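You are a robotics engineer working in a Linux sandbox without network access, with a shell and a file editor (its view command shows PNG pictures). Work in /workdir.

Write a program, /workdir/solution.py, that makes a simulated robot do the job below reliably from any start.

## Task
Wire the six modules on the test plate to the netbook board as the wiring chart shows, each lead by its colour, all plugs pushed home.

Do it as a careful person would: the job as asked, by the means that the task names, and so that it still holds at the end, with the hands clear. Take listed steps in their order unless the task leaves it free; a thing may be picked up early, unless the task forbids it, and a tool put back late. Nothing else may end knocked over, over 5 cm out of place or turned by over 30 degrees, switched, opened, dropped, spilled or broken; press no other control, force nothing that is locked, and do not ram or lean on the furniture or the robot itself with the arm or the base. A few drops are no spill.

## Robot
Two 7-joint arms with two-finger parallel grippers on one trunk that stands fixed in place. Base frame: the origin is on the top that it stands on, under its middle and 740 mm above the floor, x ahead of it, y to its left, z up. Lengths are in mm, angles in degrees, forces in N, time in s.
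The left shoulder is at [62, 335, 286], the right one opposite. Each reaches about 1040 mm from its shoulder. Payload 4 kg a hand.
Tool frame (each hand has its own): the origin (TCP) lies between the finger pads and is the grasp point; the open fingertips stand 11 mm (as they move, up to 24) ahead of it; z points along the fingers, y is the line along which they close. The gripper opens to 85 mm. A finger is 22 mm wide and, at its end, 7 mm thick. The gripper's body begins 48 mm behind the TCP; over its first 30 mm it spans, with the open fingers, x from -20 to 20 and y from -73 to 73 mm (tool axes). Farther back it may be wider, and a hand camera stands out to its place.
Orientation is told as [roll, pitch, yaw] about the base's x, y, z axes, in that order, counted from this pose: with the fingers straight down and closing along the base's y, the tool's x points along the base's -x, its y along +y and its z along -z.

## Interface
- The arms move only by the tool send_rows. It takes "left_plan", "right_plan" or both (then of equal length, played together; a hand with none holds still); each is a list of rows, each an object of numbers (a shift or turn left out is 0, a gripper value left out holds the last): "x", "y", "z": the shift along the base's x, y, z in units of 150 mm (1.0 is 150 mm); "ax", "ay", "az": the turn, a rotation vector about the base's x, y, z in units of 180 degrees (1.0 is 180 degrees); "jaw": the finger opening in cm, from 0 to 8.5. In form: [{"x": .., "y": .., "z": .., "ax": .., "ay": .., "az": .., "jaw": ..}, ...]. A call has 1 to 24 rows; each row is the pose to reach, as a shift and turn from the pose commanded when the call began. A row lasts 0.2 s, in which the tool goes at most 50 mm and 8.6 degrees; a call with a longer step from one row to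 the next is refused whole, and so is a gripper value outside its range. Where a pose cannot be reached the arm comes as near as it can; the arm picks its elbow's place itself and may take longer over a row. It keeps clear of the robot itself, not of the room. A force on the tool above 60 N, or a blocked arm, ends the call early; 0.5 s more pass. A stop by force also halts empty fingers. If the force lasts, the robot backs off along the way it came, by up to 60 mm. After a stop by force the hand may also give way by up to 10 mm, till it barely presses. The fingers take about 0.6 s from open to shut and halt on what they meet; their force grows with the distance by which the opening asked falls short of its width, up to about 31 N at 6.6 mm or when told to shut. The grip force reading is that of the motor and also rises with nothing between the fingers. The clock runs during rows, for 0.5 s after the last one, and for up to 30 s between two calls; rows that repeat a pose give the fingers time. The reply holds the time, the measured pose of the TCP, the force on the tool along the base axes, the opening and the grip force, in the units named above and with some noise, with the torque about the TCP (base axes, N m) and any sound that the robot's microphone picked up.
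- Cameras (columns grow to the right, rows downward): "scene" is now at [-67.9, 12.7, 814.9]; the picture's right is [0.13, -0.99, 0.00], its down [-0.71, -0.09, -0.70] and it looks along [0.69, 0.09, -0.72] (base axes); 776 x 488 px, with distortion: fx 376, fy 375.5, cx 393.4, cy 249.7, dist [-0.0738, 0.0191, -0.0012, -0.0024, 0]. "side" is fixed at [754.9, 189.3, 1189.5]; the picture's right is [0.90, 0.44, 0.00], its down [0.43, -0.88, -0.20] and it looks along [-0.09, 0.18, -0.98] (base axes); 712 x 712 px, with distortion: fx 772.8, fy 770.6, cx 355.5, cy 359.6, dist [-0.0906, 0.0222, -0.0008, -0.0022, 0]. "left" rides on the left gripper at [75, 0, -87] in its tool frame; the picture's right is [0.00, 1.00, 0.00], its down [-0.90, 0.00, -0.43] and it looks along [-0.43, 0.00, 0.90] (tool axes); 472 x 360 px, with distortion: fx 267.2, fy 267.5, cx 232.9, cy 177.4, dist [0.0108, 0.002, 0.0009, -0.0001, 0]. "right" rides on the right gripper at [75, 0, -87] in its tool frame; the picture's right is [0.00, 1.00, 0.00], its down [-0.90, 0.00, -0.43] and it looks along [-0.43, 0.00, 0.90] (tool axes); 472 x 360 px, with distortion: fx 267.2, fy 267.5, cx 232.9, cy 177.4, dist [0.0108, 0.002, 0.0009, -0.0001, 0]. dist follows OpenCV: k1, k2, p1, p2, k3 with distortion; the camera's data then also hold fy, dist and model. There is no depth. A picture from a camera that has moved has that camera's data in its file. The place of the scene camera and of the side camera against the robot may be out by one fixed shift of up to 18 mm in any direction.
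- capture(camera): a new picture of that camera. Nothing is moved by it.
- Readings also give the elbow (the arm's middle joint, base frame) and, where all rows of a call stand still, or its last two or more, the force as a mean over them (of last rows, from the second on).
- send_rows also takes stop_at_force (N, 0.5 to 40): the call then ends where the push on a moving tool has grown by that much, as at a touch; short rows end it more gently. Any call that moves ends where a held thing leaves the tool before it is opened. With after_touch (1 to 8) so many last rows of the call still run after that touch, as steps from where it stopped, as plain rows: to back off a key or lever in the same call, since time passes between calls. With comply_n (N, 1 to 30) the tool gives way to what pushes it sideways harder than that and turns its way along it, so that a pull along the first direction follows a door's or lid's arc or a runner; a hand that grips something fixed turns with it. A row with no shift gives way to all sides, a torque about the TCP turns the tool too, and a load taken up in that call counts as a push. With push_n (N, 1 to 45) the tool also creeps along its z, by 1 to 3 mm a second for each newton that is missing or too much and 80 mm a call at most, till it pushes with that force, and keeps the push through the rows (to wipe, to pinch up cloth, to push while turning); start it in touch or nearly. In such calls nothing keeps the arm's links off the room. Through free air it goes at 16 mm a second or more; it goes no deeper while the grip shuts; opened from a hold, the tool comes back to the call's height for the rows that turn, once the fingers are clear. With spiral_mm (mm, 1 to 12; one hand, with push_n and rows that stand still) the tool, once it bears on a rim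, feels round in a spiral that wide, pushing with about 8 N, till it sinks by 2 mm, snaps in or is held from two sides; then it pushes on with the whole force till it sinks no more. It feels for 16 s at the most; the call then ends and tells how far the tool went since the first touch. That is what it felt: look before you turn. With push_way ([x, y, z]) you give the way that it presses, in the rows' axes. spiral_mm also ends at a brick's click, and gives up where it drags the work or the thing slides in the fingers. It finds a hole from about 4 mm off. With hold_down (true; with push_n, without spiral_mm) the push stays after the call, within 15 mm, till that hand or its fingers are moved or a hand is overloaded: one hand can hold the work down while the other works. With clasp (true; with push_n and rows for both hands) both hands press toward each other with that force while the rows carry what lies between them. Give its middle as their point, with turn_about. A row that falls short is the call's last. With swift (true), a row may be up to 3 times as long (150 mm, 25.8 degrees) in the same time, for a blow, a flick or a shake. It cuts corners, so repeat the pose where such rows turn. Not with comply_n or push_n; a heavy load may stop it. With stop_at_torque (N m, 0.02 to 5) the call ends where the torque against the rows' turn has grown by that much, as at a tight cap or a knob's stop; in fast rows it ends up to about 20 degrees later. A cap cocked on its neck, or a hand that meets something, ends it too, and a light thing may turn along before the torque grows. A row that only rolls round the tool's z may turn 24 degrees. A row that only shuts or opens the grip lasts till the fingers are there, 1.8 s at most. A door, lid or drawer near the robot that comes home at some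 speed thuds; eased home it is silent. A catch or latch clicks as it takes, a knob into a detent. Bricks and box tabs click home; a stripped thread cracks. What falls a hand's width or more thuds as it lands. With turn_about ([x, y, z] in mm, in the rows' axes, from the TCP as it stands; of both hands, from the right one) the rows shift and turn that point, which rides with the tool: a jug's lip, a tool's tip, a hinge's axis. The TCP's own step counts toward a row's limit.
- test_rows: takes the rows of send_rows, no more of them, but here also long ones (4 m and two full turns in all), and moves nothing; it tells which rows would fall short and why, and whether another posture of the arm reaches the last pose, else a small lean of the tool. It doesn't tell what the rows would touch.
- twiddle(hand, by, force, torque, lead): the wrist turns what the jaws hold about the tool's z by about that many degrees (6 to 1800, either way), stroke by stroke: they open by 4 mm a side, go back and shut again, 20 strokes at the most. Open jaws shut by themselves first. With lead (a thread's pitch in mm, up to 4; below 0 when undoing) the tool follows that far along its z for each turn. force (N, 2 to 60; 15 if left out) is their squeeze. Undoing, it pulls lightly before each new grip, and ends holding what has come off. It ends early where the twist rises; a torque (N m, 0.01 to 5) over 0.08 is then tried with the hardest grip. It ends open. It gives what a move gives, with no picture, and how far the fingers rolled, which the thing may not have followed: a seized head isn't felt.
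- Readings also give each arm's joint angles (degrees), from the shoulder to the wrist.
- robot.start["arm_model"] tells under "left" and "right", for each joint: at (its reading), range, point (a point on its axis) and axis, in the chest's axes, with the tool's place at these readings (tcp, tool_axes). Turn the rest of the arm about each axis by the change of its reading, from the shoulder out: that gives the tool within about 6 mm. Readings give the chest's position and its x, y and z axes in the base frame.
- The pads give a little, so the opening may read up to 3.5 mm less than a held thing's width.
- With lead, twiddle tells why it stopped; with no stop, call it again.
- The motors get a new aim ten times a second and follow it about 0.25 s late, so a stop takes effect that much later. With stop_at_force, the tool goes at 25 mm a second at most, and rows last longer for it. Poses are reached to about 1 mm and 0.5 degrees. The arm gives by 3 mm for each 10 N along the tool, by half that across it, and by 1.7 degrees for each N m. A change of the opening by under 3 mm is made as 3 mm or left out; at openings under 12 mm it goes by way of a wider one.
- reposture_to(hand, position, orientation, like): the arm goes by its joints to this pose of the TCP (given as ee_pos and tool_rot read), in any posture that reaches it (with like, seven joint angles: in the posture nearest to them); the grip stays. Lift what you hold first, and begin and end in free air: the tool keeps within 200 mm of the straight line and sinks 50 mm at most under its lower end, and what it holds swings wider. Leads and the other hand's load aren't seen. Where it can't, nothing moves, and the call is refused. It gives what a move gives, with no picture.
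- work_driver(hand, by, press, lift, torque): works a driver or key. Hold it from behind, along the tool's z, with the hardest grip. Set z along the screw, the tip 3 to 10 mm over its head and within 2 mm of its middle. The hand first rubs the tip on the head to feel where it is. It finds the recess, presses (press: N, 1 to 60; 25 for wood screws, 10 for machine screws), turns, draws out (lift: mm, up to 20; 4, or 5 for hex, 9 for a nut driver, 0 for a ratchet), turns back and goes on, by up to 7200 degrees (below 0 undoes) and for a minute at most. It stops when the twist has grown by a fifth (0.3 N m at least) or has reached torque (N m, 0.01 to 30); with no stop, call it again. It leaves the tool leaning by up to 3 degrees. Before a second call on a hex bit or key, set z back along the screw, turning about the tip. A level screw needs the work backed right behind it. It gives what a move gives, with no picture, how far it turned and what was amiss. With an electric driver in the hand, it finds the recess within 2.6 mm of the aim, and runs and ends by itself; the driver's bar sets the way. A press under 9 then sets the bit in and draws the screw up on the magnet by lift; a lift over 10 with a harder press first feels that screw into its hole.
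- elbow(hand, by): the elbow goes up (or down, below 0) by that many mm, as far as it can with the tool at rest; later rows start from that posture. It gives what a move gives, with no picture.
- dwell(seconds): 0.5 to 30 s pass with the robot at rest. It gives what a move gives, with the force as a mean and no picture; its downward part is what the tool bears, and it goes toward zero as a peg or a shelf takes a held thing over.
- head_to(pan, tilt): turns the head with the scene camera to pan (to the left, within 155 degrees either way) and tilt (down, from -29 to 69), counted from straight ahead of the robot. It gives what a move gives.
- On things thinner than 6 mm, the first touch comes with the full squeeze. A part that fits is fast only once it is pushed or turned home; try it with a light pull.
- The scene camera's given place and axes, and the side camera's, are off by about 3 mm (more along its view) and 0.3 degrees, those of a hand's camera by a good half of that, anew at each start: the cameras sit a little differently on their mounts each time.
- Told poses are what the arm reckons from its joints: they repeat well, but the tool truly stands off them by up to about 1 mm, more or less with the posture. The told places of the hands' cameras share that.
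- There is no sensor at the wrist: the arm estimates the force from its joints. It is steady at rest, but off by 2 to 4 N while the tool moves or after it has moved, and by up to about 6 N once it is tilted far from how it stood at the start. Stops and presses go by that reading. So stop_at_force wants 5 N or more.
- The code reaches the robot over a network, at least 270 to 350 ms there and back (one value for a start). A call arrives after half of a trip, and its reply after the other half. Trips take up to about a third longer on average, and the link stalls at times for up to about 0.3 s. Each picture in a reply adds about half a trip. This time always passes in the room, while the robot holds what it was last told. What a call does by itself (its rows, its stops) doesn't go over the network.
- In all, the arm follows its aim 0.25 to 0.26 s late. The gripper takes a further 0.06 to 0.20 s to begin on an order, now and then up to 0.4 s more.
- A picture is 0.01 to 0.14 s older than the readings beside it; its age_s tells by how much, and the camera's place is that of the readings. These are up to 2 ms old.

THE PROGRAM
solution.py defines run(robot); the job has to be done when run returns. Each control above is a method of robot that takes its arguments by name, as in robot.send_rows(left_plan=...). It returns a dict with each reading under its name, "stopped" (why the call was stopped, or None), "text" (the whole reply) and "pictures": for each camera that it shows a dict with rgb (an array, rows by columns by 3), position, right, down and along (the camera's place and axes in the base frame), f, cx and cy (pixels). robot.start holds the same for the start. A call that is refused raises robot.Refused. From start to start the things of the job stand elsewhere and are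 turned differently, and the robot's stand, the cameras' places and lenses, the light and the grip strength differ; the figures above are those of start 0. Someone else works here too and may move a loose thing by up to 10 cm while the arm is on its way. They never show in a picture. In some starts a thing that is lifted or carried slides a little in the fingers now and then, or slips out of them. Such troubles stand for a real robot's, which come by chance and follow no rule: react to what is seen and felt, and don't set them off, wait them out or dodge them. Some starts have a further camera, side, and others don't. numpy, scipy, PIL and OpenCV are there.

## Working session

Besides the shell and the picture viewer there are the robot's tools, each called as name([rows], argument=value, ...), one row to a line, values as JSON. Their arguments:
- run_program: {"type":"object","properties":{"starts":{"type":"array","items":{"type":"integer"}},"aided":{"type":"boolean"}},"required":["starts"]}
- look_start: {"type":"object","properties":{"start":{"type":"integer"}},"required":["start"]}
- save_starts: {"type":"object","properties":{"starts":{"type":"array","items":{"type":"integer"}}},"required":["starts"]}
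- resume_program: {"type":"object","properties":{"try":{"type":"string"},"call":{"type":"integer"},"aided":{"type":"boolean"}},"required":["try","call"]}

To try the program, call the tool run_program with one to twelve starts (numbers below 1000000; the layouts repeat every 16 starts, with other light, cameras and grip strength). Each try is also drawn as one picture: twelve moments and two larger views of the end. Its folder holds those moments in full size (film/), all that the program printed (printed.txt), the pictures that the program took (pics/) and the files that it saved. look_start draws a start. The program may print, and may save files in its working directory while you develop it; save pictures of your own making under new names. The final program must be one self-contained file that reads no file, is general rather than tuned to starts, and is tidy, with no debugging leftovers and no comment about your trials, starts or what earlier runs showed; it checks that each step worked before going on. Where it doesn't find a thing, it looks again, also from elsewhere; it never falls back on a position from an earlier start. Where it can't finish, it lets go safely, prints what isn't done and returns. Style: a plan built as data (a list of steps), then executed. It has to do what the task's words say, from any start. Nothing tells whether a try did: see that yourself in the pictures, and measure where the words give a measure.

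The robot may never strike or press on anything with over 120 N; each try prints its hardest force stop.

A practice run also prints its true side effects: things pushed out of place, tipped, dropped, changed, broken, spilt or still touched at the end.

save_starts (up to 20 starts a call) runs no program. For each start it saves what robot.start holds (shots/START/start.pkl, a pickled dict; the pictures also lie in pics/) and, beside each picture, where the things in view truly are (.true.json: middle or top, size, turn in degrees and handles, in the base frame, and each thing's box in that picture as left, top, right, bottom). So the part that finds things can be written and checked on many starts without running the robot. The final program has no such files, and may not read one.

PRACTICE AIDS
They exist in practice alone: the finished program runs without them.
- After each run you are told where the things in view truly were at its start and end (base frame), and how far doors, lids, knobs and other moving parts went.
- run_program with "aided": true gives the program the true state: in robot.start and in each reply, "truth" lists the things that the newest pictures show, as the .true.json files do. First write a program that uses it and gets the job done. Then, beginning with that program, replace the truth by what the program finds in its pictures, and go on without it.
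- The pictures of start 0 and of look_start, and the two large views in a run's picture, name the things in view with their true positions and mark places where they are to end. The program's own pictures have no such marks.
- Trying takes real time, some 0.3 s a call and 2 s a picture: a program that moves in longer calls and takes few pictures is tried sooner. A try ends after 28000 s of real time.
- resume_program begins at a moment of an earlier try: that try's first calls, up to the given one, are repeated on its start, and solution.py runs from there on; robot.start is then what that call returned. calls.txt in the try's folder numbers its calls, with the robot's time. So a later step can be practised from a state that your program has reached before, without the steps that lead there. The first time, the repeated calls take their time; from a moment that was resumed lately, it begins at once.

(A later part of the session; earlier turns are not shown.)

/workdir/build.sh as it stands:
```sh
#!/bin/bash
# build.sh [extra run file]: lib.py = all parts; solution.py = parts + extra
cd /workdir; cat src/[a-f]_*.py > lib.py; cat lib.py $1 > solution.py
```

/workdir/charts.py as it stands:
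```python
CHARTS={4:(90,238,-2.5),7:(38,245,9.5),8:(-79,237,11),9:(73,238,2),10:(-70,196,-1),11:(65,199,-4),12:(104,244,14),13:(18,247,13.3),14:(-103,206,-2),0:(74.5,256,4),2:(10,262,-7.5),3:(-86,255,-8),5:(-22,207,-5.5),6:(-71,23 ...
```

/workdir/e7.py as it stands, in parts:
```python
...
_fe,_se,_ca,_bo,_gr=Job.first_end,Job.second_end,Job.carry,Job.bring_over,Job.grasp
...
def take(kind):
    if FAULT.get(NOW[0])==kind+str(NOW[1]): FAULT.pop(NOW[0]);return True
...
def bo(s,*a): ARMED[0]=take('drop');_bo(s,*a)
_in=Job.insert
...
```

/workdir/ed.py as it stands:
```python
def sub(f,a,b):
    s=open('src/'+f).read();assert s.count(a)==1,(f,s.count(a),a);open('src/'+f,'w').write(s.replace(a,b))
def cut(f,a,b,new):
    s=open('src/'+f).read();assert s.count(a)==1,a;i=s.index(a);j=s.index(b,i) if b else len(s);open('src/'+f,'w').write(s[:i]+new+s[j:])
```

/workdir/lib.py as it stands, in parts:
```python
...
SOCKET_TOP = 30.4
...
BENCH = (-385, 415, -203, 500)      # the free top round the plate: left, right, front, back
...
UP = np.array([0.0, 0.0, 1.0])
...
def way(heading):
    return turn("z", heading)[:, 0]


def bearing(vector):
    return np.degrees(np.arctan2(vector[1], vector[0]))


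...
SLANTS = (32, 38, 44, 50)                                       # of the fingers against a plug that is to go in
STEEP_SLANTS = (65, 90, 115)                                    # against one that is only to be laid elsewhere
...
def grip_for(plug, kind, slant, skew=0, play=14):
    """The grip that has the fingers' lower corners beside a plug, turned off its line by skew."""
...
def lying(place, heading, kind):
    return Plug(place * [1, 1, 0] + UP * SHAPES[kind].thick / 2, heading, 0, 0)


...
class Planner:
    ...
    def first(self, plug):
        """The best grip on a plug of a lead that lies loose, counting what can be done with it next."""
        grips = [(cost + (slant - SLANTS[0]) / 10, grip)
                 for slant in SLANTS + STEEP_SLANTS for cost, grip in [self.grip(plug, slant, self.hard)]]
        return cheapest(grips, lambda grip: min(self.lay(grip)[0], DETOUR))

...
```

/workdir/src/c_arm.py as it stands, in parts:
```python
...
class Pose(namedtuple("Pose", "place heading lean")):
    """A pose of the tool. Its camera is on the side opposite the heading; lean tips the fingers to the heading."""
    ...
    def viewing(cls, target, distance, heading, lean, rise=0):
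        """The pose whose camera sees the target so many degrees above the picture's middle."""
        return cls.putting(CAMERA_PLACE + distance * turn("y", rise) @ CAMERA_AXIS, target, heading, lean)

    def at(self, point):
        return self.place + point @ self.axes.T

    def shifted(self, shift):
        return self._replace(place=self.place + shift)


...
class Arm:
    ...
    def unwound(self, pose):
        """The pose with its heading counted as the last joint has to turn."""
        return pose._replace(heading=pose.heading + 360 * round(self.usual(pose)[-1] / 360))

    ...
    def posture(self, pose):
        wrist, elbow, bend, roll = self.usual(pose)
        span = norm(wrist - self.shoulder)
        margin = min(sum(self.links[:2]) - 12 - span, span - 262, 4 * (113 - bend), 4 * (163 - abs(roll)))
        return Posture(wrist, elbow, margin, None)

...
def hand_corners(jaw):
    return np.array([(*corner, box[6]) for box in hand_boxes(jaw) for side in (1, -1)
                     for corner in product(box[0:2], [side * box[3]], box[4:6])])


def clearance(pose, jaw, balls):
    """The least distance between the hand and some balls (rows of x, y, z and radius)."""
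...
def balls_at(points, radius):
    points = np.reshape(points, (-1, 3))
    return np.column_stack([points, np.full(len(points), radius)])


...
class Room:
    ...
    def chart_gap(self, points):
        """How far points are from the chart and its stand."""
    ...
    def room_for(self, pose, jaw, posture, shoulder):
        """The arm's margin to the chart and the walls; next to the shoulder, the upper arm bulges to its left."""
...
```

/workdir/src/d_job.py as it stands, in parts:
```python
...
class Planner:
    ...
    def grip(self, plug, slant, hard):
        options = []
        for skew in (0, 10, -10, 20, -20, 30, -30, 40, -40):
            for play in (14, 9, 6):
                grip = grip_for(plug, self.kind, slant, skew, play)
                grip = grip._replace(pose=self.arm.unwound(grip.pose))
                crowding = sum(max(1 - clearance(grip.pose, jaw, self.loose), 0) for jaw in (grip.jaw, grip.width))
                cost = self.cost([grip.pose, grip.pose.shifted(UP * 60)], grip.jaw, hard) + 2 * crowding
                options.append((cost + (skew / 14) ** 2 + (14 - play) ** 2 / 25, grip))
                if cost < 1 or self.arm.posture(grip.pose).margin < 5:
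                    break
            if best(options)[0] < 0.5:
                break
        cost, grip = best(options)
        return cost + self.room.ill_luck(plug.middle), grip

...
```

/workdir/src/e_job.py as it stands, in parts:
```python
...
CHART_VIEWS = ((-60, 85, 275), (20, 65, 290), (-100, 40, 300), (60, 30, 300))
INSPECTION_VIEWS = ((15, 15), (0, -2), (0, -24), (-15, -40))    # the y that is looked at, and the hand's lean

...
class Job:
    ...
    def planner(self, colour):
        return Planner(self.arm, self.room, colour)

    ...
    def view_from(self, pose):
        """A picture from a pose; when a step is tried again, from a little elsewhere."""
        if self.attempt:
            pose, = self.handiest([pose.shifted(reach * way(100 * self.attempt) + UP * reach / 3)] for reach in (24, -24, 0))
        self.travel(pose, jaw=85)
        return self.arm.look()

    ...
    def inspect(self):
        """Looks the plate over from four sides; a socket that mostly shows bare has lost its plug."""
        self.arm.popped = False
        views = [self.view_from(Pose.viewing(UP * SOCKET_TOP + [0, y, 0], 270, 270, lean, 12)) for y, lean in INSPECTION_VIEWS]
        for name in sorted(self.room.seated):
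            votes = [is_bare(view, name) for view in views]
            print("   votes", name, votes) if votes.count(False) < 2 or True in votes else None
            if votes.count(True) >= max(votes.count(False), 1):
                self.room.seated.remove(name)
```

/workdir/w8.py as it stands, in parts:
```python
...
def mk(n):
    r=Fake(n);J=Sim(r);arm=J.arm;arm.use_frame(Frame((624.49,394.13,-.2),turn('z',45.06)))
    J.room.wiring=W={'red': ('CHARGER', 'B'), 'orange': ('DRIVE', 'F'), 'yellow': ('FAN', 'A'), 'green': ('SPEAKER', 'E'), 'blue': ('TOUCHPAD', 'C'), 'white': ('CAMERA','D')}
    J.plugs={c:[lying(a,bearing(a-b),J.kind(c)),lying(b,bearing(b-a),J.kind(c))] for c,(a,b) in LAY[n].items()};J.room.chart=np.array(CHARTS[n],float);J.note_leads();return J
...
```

```bash
cd /workdir && python3 - <<'E'
from ed import *
sub('e_job.py',"INSPECTION_VIEWS = ((15, 15), (0, -2), (0, -24), (-15, -40))    # the y that is looked at, and the hand's lean",
"INSPECTION_VIEWS = ((15, 270, 15), (0, 270, 5), (0, 90, 5), (-15, 90, 15))     # the y that is looked at, heading and lean")
sub('e_job.py',"        views = [self.view_from(Pose.viewing(UP * SOCKET_TOP + [0, y, 0], 270, 270, lean, 12)) for y, lean in INSPECTION_VIEWS]",
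"        views = [self.view_from(Pose.viewing(UP * SOCKET_TOP + [0, y, 0], 270, heading, lean, 12))\n                 for y, heading, lean in INSPECTION_VIEWS]")
E
./build.sh /dev/null; python3 -c "import lib"; cat sim.py; cat e7.py; cat smoke.py
```

```text
# offline dry run of the planning and routing over the layouts, with stand-ins for vision and contact
from fake import *
import sys,time,traceback,io,contextlib
exec(open('dev.py').read());VERB[0]=0
Job.note=lambda *a,**k:None
from charts import *
LAY=pickle.load(open('layouts.pkl','rb'))
class Sim(Job):
    def view_from(s,pose): s.travel(pose,jaw=85)
    def check_hold(s,g): pass
    def insert(s,g,c,e):
        LAND[0]=LAST[0];return Job.insert(s,g,c,e)
    def note_leads(s,*a): s.room.lying={c:np.vstack([balls_at(np.linspace(v[0].middle,v[1].middle,40)*[1,1,.4],2)]+[balls_at([p.middle+way(p.heading)*k for k in (-8,0,8)],SHAPES[s.kind(c)].wide/2) for p in v]) for c,v in s.plugs.items() if len(v)==2}
    def measure(s,plug,colour,grip):
        for p in s.close_poses(plug,grip): s.view_from(p)
        return plug
    def grasp(s,grip):
        s.travel(grip.pose.shifted(UP*30),jaw=grip.jaw,speed=120);s.arm.go(grip.pose,speed=70);s.arm.jaw=0
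    def push(s,grip,idle,rim=0): s.arm.go(s.arm.pose.shifted(-UP*20));s.arm.snapped=True;return 9,True
    def close_on(s,grip): s.arm.jaw=0
import lib,os
def dumping(name):
    f=getattr(Job,name)
    def g(s,*a,**k):
        a_=s.arm;r=s.robot;st=pickle.dumps((name,a,dict(r.__dict__,log=[],start={k:v for k,v in r.start.items() if k!='pictures'}),{k:v for k,v in a_.__dict__.items() if k not in('robot',)},s.room))
        try: return f(s,*a,**k)
        except Trouble:
            open(f'/tmp/nw_{name}_{CUR[0]}_{r.t:.0f}.pkl','wb').write(st);raise
    setattr(Sim,name,g)
CUR=[''];dumping('carry');dumping('bring_over')
LAND=[0];LAST=[0];_l=lib.landing
def ld(lay): LAST[0]=_l(lay);return LAST[0]
lib.landing=ld;lib.is_bare=lambda *a:False
ASIDE=[];UNPLUG=os.environ.get('UNPLUG')
def one(n,seed):
    CUR[0]=f'{seed}_{n}';rng=np.random.default_rng(seed*100+n);r=Fake(n);J=Sim(r);J.plate_known=True;arm=J.arm;arm.use_frame(Frame((624.49,394.13,-.2),turn('z',45.06)))
    J.room.wiring={'red': ('CHARGER', 'B'), 'orange': ('DRIVE', 'F'), 'yellow': ('FAN', 'A'), 'green': ('SPEAKER', 'E'), 'blue': ('TOUCHPAD', 'C'), 'white': ('CAMERA','D')}
    J.plugs={c:[lying(a,bearing(a-b),J.kind(c)),lying(b,bearing(b-a),J.kind(c))] for c,(a,b) in LAY[n].items()}
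    tips=np.array([p.middle+way(p.heading)*20 for v in J.plugs.values() for p in v])
    while 1:
        J.room.chart=np.array([rng.uniform(-90,110),rng.uniform(184,300),rng.uniform(-15,15)])
        if J.room.chart_gap(tips).min()>5 and J.room.chart[1]-abs(np.sin(np.radians(J.room.chart[2])))*210>165: break
    if seed==0 and n in CHARTS: J.room.chart=np.array(CHARTS[n])+rng.normal(0,[2,2,.3])
    lib.spot_plugs=lambda v,c,k,m,h,*a:[p for p in J.plugs[c] if (abs(p.middle-m)[:2]<h).all()]
    arm.go(arm.pose.shifted(UP * max(320 - arm.pose.place[2], 0)));arm.go(arm.unwound(Pose(np.array([-30, 20, 320]), 270, -10)));J.recentre();J.note_leads()
    print('chart',J.room.chart.round())
    plan=wiring_plan(J);ASIDE.append("".join(x.arguments[0][0] for x in plan))
    while plan:
        step=next((x for x in plan if x.ready(J,*x.arguments)),None)
        if step is None: ASIDE.append('notready');step=plan[0]
        elif step is not plan[0]: ASIDE.append('later:'+plan[0].arguments[0])
        plan.remove(step);col=step.arguments[0];J.room.failures.clear()
        print('==',col)
        for k in range(3):
            try: J.first_end(col);break
            except Trouble as e:
                if 'elsewhere' not in str(e) or k==2: raise
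                ASIDE.append(col);J.plugs[col]=[lying(arm.pose.at(-UP*0)-way(arm.pose.heading)*0,arm.pose.heading+180,J.kind(col))];J.recover()
        if UNPLUG: J.lay_anew(col,J.seated_ends(col)[0]);J.room.failures=[];J.seated_ends(col) or print("ASIDE AFTER UNPLUG")
        for k in range(3):
            p=LAND[0];J.plugs[col]=[lying(p.middle+rng.normal(0,6,3),p.heading+rng.normal(0,8),J.kind(col))];J.note_leads()
            try: J.second_end(col);break
            except Trouble as e:
                if 'anew' not in str(e) or k==2: raise
                ASIDE.append('anew:'+col);J.recover()
    J.inspect();J.recover()
    return r.t
if __name__=='__main__':
  seed=int(sys.argv[1])
  for n in map(int,sys.argv[2:]):
    f=io.StringIO();t=time.time()
    try:
        with contextlib.redirect_stdout(f): T=one(n,seed)
        res=f'ok {T:.0f}s cpu {time.time()-t:.0f} {ASIDE}';ASIDE.clear()
    except Exception as e:
        res='FAIL '+repr(e)+' '+' < '.join(f'{x.name}:{x.lineno}' for x in traceback.extract_tb(e.__traceback__)[::-1][:4])
    L=[l for l in f.getvalue().split('\n') if 'dev' not in l and l]
    open(f'/tmp/sim{n}.txt','w').write(f.getvalue())
    print(n,res,'' if res[0]=='o' else L[0]+' '+[l for l in L if '==' in l][-1]+L[-1][:120],flush=True)
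# fault injection: drops and pivots
RNG=[None];FAULT={};ARMED=[None]
_steer=Arm.steer
def steer(self,poses,speed=200,jaw=None):
    if ARMED[0]:
        ARMED[0]=None;path=list(between([self.pose,*poses],20,6));k=int(RNG[0].uniform(.1,1)*len(path))+1
        _steer(self,path[:k],speed,jaw);print('INJECT drop at',self.pose.place.round(),round(self.pose.heading),round(self.pose.lean),self.reply['clock'])
        self.go(jaw=self.gap+10,rest=5);self.go(jaw=0,rest=3);raise Trouble('injected drop')
    _steer(self,poses,speed,jaw)
Arm.steer=steer
NOW=[None,None]
_fe,_se,_ca,_bo,_gr=Job.first_end,Job.second_end,Job.carry,Job.bring_over,Job.grasp
def fe(s,c): NOW[:]=c,1;_fe(s,c)
def se(s,c): NOW[:]=c,2;_se(s,c)
def take(kind):
    if FAULT.get(NOW[0])==kind+str(NOW[1]): FAULT.pop(NOW[0]);return True
def ca(s,*a): ARMED[0]=NOW[1]==1 and take('drop');_ca(s,*a)
def bo(s,*a): ARMED[0]=take('drop');_bo(s,*a)
_in=Job.insert
def ins(s,grip,c,e):
    if take('pivot'):
        th=RNG[0].choice([-1,1])*RNG[0].uniform(7,13);pv=grip.middle-6*plug_axis(grip.slant);print('INJECT pivot',round(th))
        grip=grip._replace(slant=grip.slant-th,tip=pv+turn('y',-th)@(grip.tip-pv))
    _in(s,grip,c,e)
Job.first_end,Job.second_end,Job.carry,Job.bring_over,Job.insert=fe,se,ca,bo,ins
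def main(robot):
    VERB[0]=0;RNG[0]=np.random.default_rng(int(abs(robot.start['left_ee_pos'][0])*1000))
    FAULT.update(zip(COLOURS,RNG[0].permutation(KINDS)));print(FAULT);real_run(robot)
KINDS=['drop1','drop1','drop2','drop2','pivot1','pivot2']
# runs solution.run against the fake robot; pictures come from the nearest recorded view of an earlier run
import fake,solution,glob,json,cv2,numpy as np,os,sys,tempfile
RUN=os.path.abspath('runs/030_start105');P=[(json.load(open(f)),f[:-4]+'png') for f in sorted(glob.glob(RUN+'/pics/*_left.json'))]
class R(fake.Fake):
    n=0
    def capture(s,camera):
        s.n+=1
        if s.n>int(sys.argv[1]): raise KeyboardInterrupt
        c=s.p+s.R@solution.CAMERA_PLACE;a=s.R@solution.CAMERA_AXIS
        d,f=min(P,key=lambda x:np.linalg.norm(x[0]['position']-c)+200*np.linalg.norm(x[0]['along']-a)+200*np.linalg.norm(x[0]['right']-s.R[:,1]))
        return {'pictures':{'left':dict(d,rgb=cv2.imread(f)[...,::-1])}}
r=R(9);os.chdir(tempfile.mkdtemp());out=sys.stdout
try: solution.run(r)
except KeyboardInterrupt: pass
sys.stdout=out
if os.path.exists('log.txt'): print(open('log.txt').read()[-1500:])
print(os.listdir('.'))
```

```bash
cd /workdir && export OMP_NUM_THREADS=1; (nohup python3 sim.py 0 6 7 10 12 14 > /tmp/sa.txt 2>&1 &) ; (nohup python3 sim.py 0 8 9 11 13 15 > /tmp/sb.txt 2>&1 &); sleep 420; cat /tmp/sa.txt /tmp/sb.txt
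```

```text
6 FAIL Trouble('no plug of the lead is seen where it can be gripped') first_end:1519 < one:55 < <module>:73 chart [-69. 234.   8.] == red== red
7 ok 483s cpu 149 ['bwogry', 'bwogry'] 
8 ok 475s cpu 211 ['bwogry'] 
9 ok 479s cpu 184 ['bwogry'] 
```

```bash
cd /workdir; cat /tmp/sa.txt /tmp/sb.txt; pgrep -fa sim.py; cat /tmp/sim6.txt | tail -20; cat charts.py
```

```text
6 FAIL Trouble('no plug of the lead is seen where it can be gripped') first_end:1519 < one:55 < <module>:73 chart [-69. 234.   8.] == red== red
7 ok 483s cpu 149 ['bwogry', 'bwogry'] 
10 ok 541s cpu 181 ['bwogry', 'green'] 
12 ok 474s cpu 177 ['bwogry'] 
14 ok 477s cpu 156 ['bwogry'] 
8 ok 475s cpu 211 ['bwogry'] 
9 ok 479s cpu 184 ['bwogry'] 
11 ok 481s cpu 171 ['bwogry'] 
13 ok 469s cpu 144 ['bwogry'] 
== green
      dev 6.0 at z 255.0
      dev 4.0 at z 252.0
      dev 2.0 at z 213.0
      dev 2.0 at z 213.0
      dev 3.0 at z 126.0
   grip skew 10 slant 38
    Lay(entry=Entry(socket='SPEAKER', heading=225), trail=210, overshoot=30)
      dev 4.0 at z 190.0
      dev 4.0 at z 190.0
   laid r 188.0 skew 0 slant 44 Entry(socket='E', heading=60)
      dev 2.0 at z 171.0
      dev 2.0 at z 171.0
== red
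      dev 2.0 at z 207.0
      dev 3.0 at z 207.0
      dev 8.0 at z 195.0
      dev 7.0 at z 195.0
      dev 4.0 at z 195.0
      dev 5.0 at z 195.0
CHARTS={4:(90,238,-2.5),7:(38,245,9.5),8:(-79,237,11),9:(73,238,2),10:(-70,196,-1),11:(65,199,-4),12:(104,244,14),13:(18,247,13.3),14:(-103,206,-2),0:(74.5,256,4),2:(10,262,-7.5),3:(-86,255,-8),5:(-22,207,-5.5),6:(-71,231,8),15:(-33,243,4.5)}
```

```bash
cd /workdir && cat > w13.py <<'E'
from w8 import *
J=mk(6);print({c:[(p.middle[:2].round(),round(p.heading)) for p in v] for c,v in J.plugs.items()})
W=J.room.wiring
for done in ([],['blue','white','orange','green']):
  J.room.seated={s for d in done for s in W[d]};[J.room.lying.pop(d) for d in done]
  P=J.planner('red')
  for p in J.plugs['red']:
    print(done,p.middle.round(),P.first(p)[0])
    for sl in SLANTS+STEEP_SLANTS:
        o=[]
        for sk in (0,20,-20,40,-40):
            g=grip_for(p,'barrel',sl,sk,6);po=J.arm.unwound(g.pose);ps=J.arm.posture(po);pu=po.shifted(UP*60)
            o.append((round(min(ps.margin,J.arm.posture(pu).margin)),round(clearance(po,g.jaw,P.hard)),round(min(J.room.room_for(po,g.jaw,ps,J.arm.shoulder),J.room.room_for(pu,g.jaw,J.arm.posture(pu),J.arm.shoulder)))))
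        print('   ',sl,o)
E
python3 w13.py; ls runs | grep -i "start\(6\|22\|38\|54\|102\|214\)$"
```

```text
{'red': [(array([ 322., -105.]), -95), (array([345., 158.]), 85)], 'orange': [(array([-259., -153.]), -91), (array([-256.,  109.]), 89)], 'yellow': [(array([-194., -154.]), -85), (array([-218.,  108.]), 95)], 'green': [(array([-336., -139.]), -94), (array([-320.,  129.]), 86)], 'blue': [(array([241., -29.]), -79), (array([191., 229.]), 101)], 'white': [(array([273., -87.]), -96), (array([302., 175.]), 84)]}
[] [ 322. -105.    6.] inf
    32 [(-92, 50, -53), (-1, 50, -31), (-188, 50, -65), (69, 50, 0), (-278, 50, -147)]
    38 [(-92, 50, -47), (-8, 50, -33), (-182, 50, -56), (56, 50, 2), (-267, 50, -133)]
    44 [(-94, 50, -40), (-18, 50, -41), (-176, 50, -47), (40, 50, 1), (-255, 50, -116)]
    50 [(-99, 50, -36), (-31, 50, -36), (-173, 50, -36), (19, 50, -3), (-243, 50, -98)]
    65 [(-121, 50, -26), (-78, 50, -25), (-169, 50, -26), (-47, 50, -24), (-217, 50, -46)]
    90 [(-176, 50, -17), (-175, 50, -17), (-176, 50, -17), (-175, 50, -17), (-177, 50, -17)]
    115 [(-244, 50, -9), (-280, 50, -12), (-200, 50, -7), (-303, 50, -26), (-151, 50, -6)]
[] [345. 158.   6.] inf
    32 [(-182, 50, -29), (-261, 50, -40), (-91, 50, -26), (-321, 50, -131), (6, 50, -9)]
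    38 [(-171, 50, -29), (-245, 50, -35), (-85, 50, -27), (-302, 50, -120), (5, 50, -9)]
    44 [(-160, 50, -29), (-229, 50, -31), (-80, 50, -27), (-282, 50, -107), (2, 50, -10)]
    50 [(-149, 50, -28), (-212, 50, -30), (-78, 50, -27), (-260, 50, -92), (-4, 50, -13)]
    65 [(-127, 50, -25), (-170, 50, -26), (-78, 50, -25), (-204, 50, -50), (-30, 50, -25)]
    90 [(-95, 50, -21), (-96, 50, -21), (-95, 50, -21), (-96, 50, -21), (-94, 50, -21)]
    115 [(-81, 50, -39), (-34, 50, -38), (-129, 50, -39), (8, 50, 3), (-172, 50, -68)]
['blue', 'white', 'orange', 'green'] [ 322. -105.    6.] inf
    32 [(-92, 50, -53), (-1, 50, -31), (-188, 50, -65), (69, 50, 0), (-278, 50, -147)]
    38 [(-92, 50, -47), (-8, 50, -33), (-182, 50, -56), (56, 50, 2), (-267, 50, -133)]
    44 [(-94, 50, -40), (-18, 50, -41), (-176, 50, -47), (40, 50, 1), (-255, 50, -116)]
    50 [(-99, 50, -36), (-31, 50, -36), (-173, 50, -36), (19, 50, -3), (-243, 50, -98)]
    65 [(-121, 50, -26), (-78, 50, -25), (-169, 50, -26), (-47, 50, -24), (-217, 50, -46)]
    90 [(-176, 50, -17), (-175, 50, -17), (-176, 50, -17), (-175, 50, -17), (-177, 50, -17)]
    115 [(-244, 50, -9), (-280, 50, -12), (-200, 50, -7), (-303, 50, -26), (-151, 50, -6)]
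['blue', 'white', 'orange', 'green'] [345. 158.   6.] inf
    32 [(-182, 50, -29), (-261, 50, -40), (-91, 50, -26), (-321, 50, -131), (6, 50, -9)]
    38 [(-171, 50, -29), (-245, 50, -35), (-85, 50, -27), (-302, 50, -120), (5, 50, -9)]
    44 [(-160, 50, -29), (-229, 50, -31), (-80, 50, -27), (-282, 50, -107), (2, 50, -10)]
    50 [(-149, 50, -28), (-212, 50, -30), (-78, 50, -27), (-260, 50, -92), (-4, 50, -13)]
    65 [(-127, 50, -25), (-170, 50, -26), (-78, 50, -25), (-204, 50, -50), (-30, 50, -25)]
    90 [(-95, 50, -21), (-96, 50, -21), (-95, 50, -21), (-96, 50, -21), (-94, 50, -21)]
    115 [(-81, 50, -39), (-34, 50, -38), (-129, 50, -39), (8, 50, 3), (-172, 50, -68)]
023_start6
025_start6
032_start214
```

View /workdir/shots/6/pics/000_scene.png

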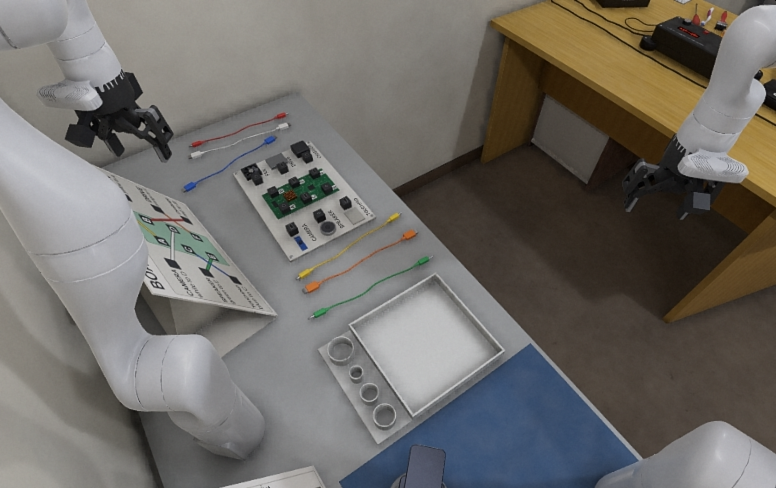

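```bash
cd /workdir && grep -n -A12 "wire the red" runs/032_start214/log.txt | cut -c1-200 | head -60; tail -3 runs/032_start214/log.txt | cut -c1-200; cat >> w13.py <<'E'
def parts(room, pose, jaw, posture, shoulder):
        wrist, elbow, corners = posture.wrist, posture.elbow, hand_corners(jaw)
        limbs = np.vstack([np.linspace(pose.at(-190 * UP), wrist, 4), np.linspace(wrist, elbow, 6)])
        upper = np.linspace(shoulder, elbow, 15)
        out={}
        for n,balls in dict(hand=np.column_stack([pose.at(corners[:, :3]), corners[:, 3]]), limbs=balls_at(limbs, 48),bulge=balls_at(upper[2:7] + 42 * way(bearing(elbow - shoulder) + 90), 58), upper=balls_at(upper[6::2], 72)).items():
            out[n]=(np.array([room.chart_gap(balls[:, :3]), BENCH[1] + 12 - balls[:, 0], BENCH[3] + 12 - balls[:, 1]])-balls[:,3]).min(1).round()
        return out
print('----')
for p,sk in ((J.plugs['red'][0],40),(J.plugs['red'][0],50),(J.plugs['red'][0],60),(J.plugs['red'][0],30),(J.plugs['red'][1],-40),(J.plugs['red'][1],-55)):
  for sl in (32,44):
    g=grip_for(p,'barrel',sl,sk,6);po=J.arm.unwound(g.pose);ps=J.arm.posture(po);print(sk,sl,round(ps.margin),ps.elbow.round(),parts(J.room,po,g.jaw,ps,J.arm.shoulder))
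E
python3 w13.py | sed -n '/----/,$p'
```

```text
55:== wire the red lead 706.6
56-   fit red [322.7 -96.6   7.2] [-94.6   1.3   5.3] 0.075
57:Trying to wire the red lead: the hand has no room
58-TROUBLE 745.4 chosen < first_end < wire < carry_out [240. -60.  74.] 142 -52 gap 85.2
59-   fit red [322.5 -96.6   7.2] [-92.9   6.1   5.7] 0.077
60-   grip skew 30 slant 38
61-t=815.7 [315.5 -82.4  31.4] h117 l-52 e[ 0.4 -0.2  2.7] f[-3. -2.  1.] g36.9 q567[-88  46  94] sw21  the left upper arm leant on something, up to 21 N
62-t=817.2 [315.8 -83.4  28. ] h117 l-52 e[ 0.7 -1.2  3.3] f[-2. -2.  2.] g36.9 q567[-88  46  94] sw21  the left upper arm leant on something, up to 25 N
63-t=818.6 [314.8 -81.9  24.4] h117 l-52 e[ 0.4 -1.   3.1] f[-1. -1.  0.] g36.9 q567[-88  46  95] sw21  the left upper arm leant on something, up to 27 N
64-t=820.1 [315.5 -82.3  25.2] h117 l-52 e[ 0.8 -1.   3.6] f[-0. -2.  1.] g36.9 q567[-88  46  94] sw21  the left upper arm leant on something, up to 27 N
65-t=821.6 [315.2 -82.3  24.8] h117 l-52 e[ 0.9 -1.2  3.7] f[-1. -2.  1.] g36.9 q567[-88  46  95] sw21  the left upper arm leant on something, up to 27 N
66-t=823.8 [314.8 -82.5  25. ] h117 l-52 e[ 0.5 -1.3  3.9] f[-0. -1.  1.] g11.2 q567[-89  46  95] sw20  the left upper arm leant on something, up to 27 N
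67-   at picked 823.8 gap 11.2
68-t=825.5 [315.4 -65.9  70.3] h117 l-52 e[ 0.4  0.3 -0.7] f[-0. -2. -2.] g11.2 q567[-86  48  94] sw21  the left upper arm leant on something, up to 26 N
69-    Lay(entry=Entry(socket='CHARGER', heading=30), trail=30, overshoot=30)
   at hover 1073.5 gap 10.8
   push -3.2/-1 -0.7/1 0.2/3 1.4/5 2.5/10 2.9/11 3.6/14 4.4/18 6.7/17 8.6/18 [-2. -1. 18.] [-32.7  57.6] True True
== look the plugs over 1095.2
----
40 32 69 [-85. 157. 380.] {'hand': array([161.,  78., 333.]), 'limbs': array([166., 159., 307.]), 'bulge': array([ -0., 637.,  87.]), 'upper': array([ 31., 440., 167.])}
40 44 40 [-87. 155. 385.] {'hand': array([223.,  74., 368.]), 'limbs': array([208., 144., 309.]), 'bulge': array([  1., 637.,  87.]), 'upper': array([ 33., 442., 168.])}
50 32 90 [-107.  129.  397.] {'hand': array([185.,  80., 365.]), 'limbs': array([188., 183., 335.]), 'bulge': array([  8., 643.,  93.]), 'upper': array([ 44., 462., 179.])}
50 44 58 [-107.  132.  403.] {'hand': array([241.,  80., 395.]), 'limbs': array([234., 165., 332.]), 'bulge': array([  9., 643.,  92.]), 'upper': array([ 45., 462., 178.])}
60 32 101 [-129.  103.  404.] {'hand': array([214.,  83., 404.]), 'limbs': array([216., 203., 361.]), 'bulge': array([ 14., 650.,  99.]), 'upper': array([ 55., 484., 191.])}
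60 44 66 [-126.  110.  411.] {'hand': array([266.,  83., 428.]), 'limbs': array([254., 182., 354.]), 'bulge': array([ 14., 649.,  97.]), 'upper': array([ 54., 481., 187.])}
30 32 37 [-63. 186. 349.] {'hand': array([151.,  67., 308.]), 'limbs': array([153., 132., 278.]), 'bulge': array([-11., 631.,  81.]), 'upper': array([ 14., 418., 155.])}
30 44 14 [-65. 181. 350.] {'hand': array([215.,  63., 346.]), 'limbs': array([170., 121., 283.]), 'bulge': array([-11., 631.,  82.]), 'upper': array([ 16., 420., 157.])}
-40 32 6 [-110.  101.  302.] {'hand': array([155.,  58., 330.]), 'limbs': array([210., 160., 363.]), 'bulge': array([ -9., 642.,  98.]), 'upper': array([ 33., 465., 191.])}
-40 44 2 [-95. 123. 326.] {'hand': array([161.,  58., 330.]), 'limbs': array([205., 142., 341.]), 'bulge': array([-10., 638.,  94.]), 'upper': array([ 30., 450., 182.])}
-55 32 74 [-130.   93.  384.] {'hand': array([141.,  62., 321.]), 'limbs': array([186., 188., 371.]), 'bulge': array([ 11., 650., 101.]), 'upper': array([ 54., 485., 195.])}
-55 44 59 [-118.  117.  405.] {'hand': array([150.,  62., 316.]), 'limbs': array([198., 166., 347.]), 'bulge': array([ 12., 646.,  96.]), 'upper': array([ 50., 473., 184.])}
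```

```bash
cd /workdir && for f in runs/03[0256]_*/log.txt; do grep -H -A3 -E "skew -?(30|40) " $f | grep -v "Lay\|^--" | cut -c1-150 | sed 's/runs\///;s/\/log.txt//' ; done | grep -E "skew -?40" -A2 | head -50; grep -h -o -E "skew -?[0-9]+" runs/03[0256]_*/log.txt | sort | uniq -c | sort -rn
```

```text
035_start302:   grip skew 40 slant 38
035_start302-   at picked 818.5 gap 11.2
035_start302-   at hover 862.9 gap 11.2
    310 skew 0
     66 skew 10
     35 skew 20
     22 skew -10
     15 skew -20
      8 skew 30
      3 skew -30
      1 skew 40
```

```bash
cd /workdir && python3 - <<'E'
from ed import *
sub('d_job.py',"for skew in (0, 10, -10, 20, -20, 30, -30, 40, -40):","for skew in sorted(range(-50, 51, 10), key=abs):")
s=open('e7.py').read()
s=s.replace("def bo(s,*a): ARMED[0]=take('drop');_bo(s,*a)","def bo(s,*a,back=False): ARMED[0]=not back and take('drop');_bo(s,*a,back=back)")
s=s.replace("    _in(s,grip,c,e)\n","    return _in(s,grip,c,e)\n")
open('e7.py','w').write(s)
E
./build.sh /dev/null; export OMP_NUM_THREADS=1; cat /tmp/sb.txt; (nohup python3 sim.py 0 6 0 1 > /tmp/sa.txt 2>&1 &) ; (nohup python3 sim.py 0 2 3 4 5 > /tmp/sb.txt 2>&1 &); sleep 240; cat /tmp/sa.txt /tmp/sb.txt; grep -A8 "== red" /tmp/sim6.txt | grep -v dev
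```

```text
8 ok 475s cpu 211 ['bwogry'] 
9 ok 479s cpu 184 ['bwogry'] 
11 ok 481s cpu 171 ['bwogry'] 
13 ok 469s cpu 144 ['bwogry'] 
15 ok 477s cpu 152 ['bwogry'] 
6 ok 467s cpu 160 ['bwogry'] 
2 ok 456s cpu 162 ['obwgry'] 
== red
   grip skew 50 slant 38
    Lay(entry=Entry(socket='CHARGER', heading=30), trail=30, overshoot=30)
```

```bash
cd /workdir && sleep 200; cat /tmp/sa.txt /tmp/sb.txt; cat dev.py e7.py > /tmp/run.py; ./build.sh /tmp/run.py; OMP_NUM_THREADS=1 timeout 350 python3 smoke.py 17 | cut -c1-200 | tail -20; rm -rf src_037; cp -r src src_037
```

```text
6 ok 467s cpu 160 ['bwogry'] 
0 ok 459s cpu 172 ['bwogry'] 
2 ok 456s cpu 162 ['obwgry'] 
3 ok 472s cpu 172 ['obwgry'] 
== look the bench over 25.8
      dev 5.0 at z 247.0
== wire the blue lead 32.6
      dev 4.0 at z 217.0
      dev 4.0 at z 217.0
      dev 4.0 at z 197.0
      dev 4.0 at z 197.0
   fit blue [255.3 176.3   3.5] [64.3  3.2 -2.1] 0.046
   grip skew -10 slant 32
Trying to wire the blue lead: the plug is not in the fingers
TROUBLE 51.0 check_hold < close_on < grasp < first_end < fe < wire [246. 163.  23.] 234 -58 gap 85
      dev 8.0 at z 260.0
      dev 6.0 at z 254.0
      dev 3.0 at z 257.0
      dev 2.0 at z 226.0
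      dev 3.0 at z 226.0
      dev 6.0 at z 204.0
      dev 5.0 at z 204.0

['log.txt', 'trouble_51.pkl']
```

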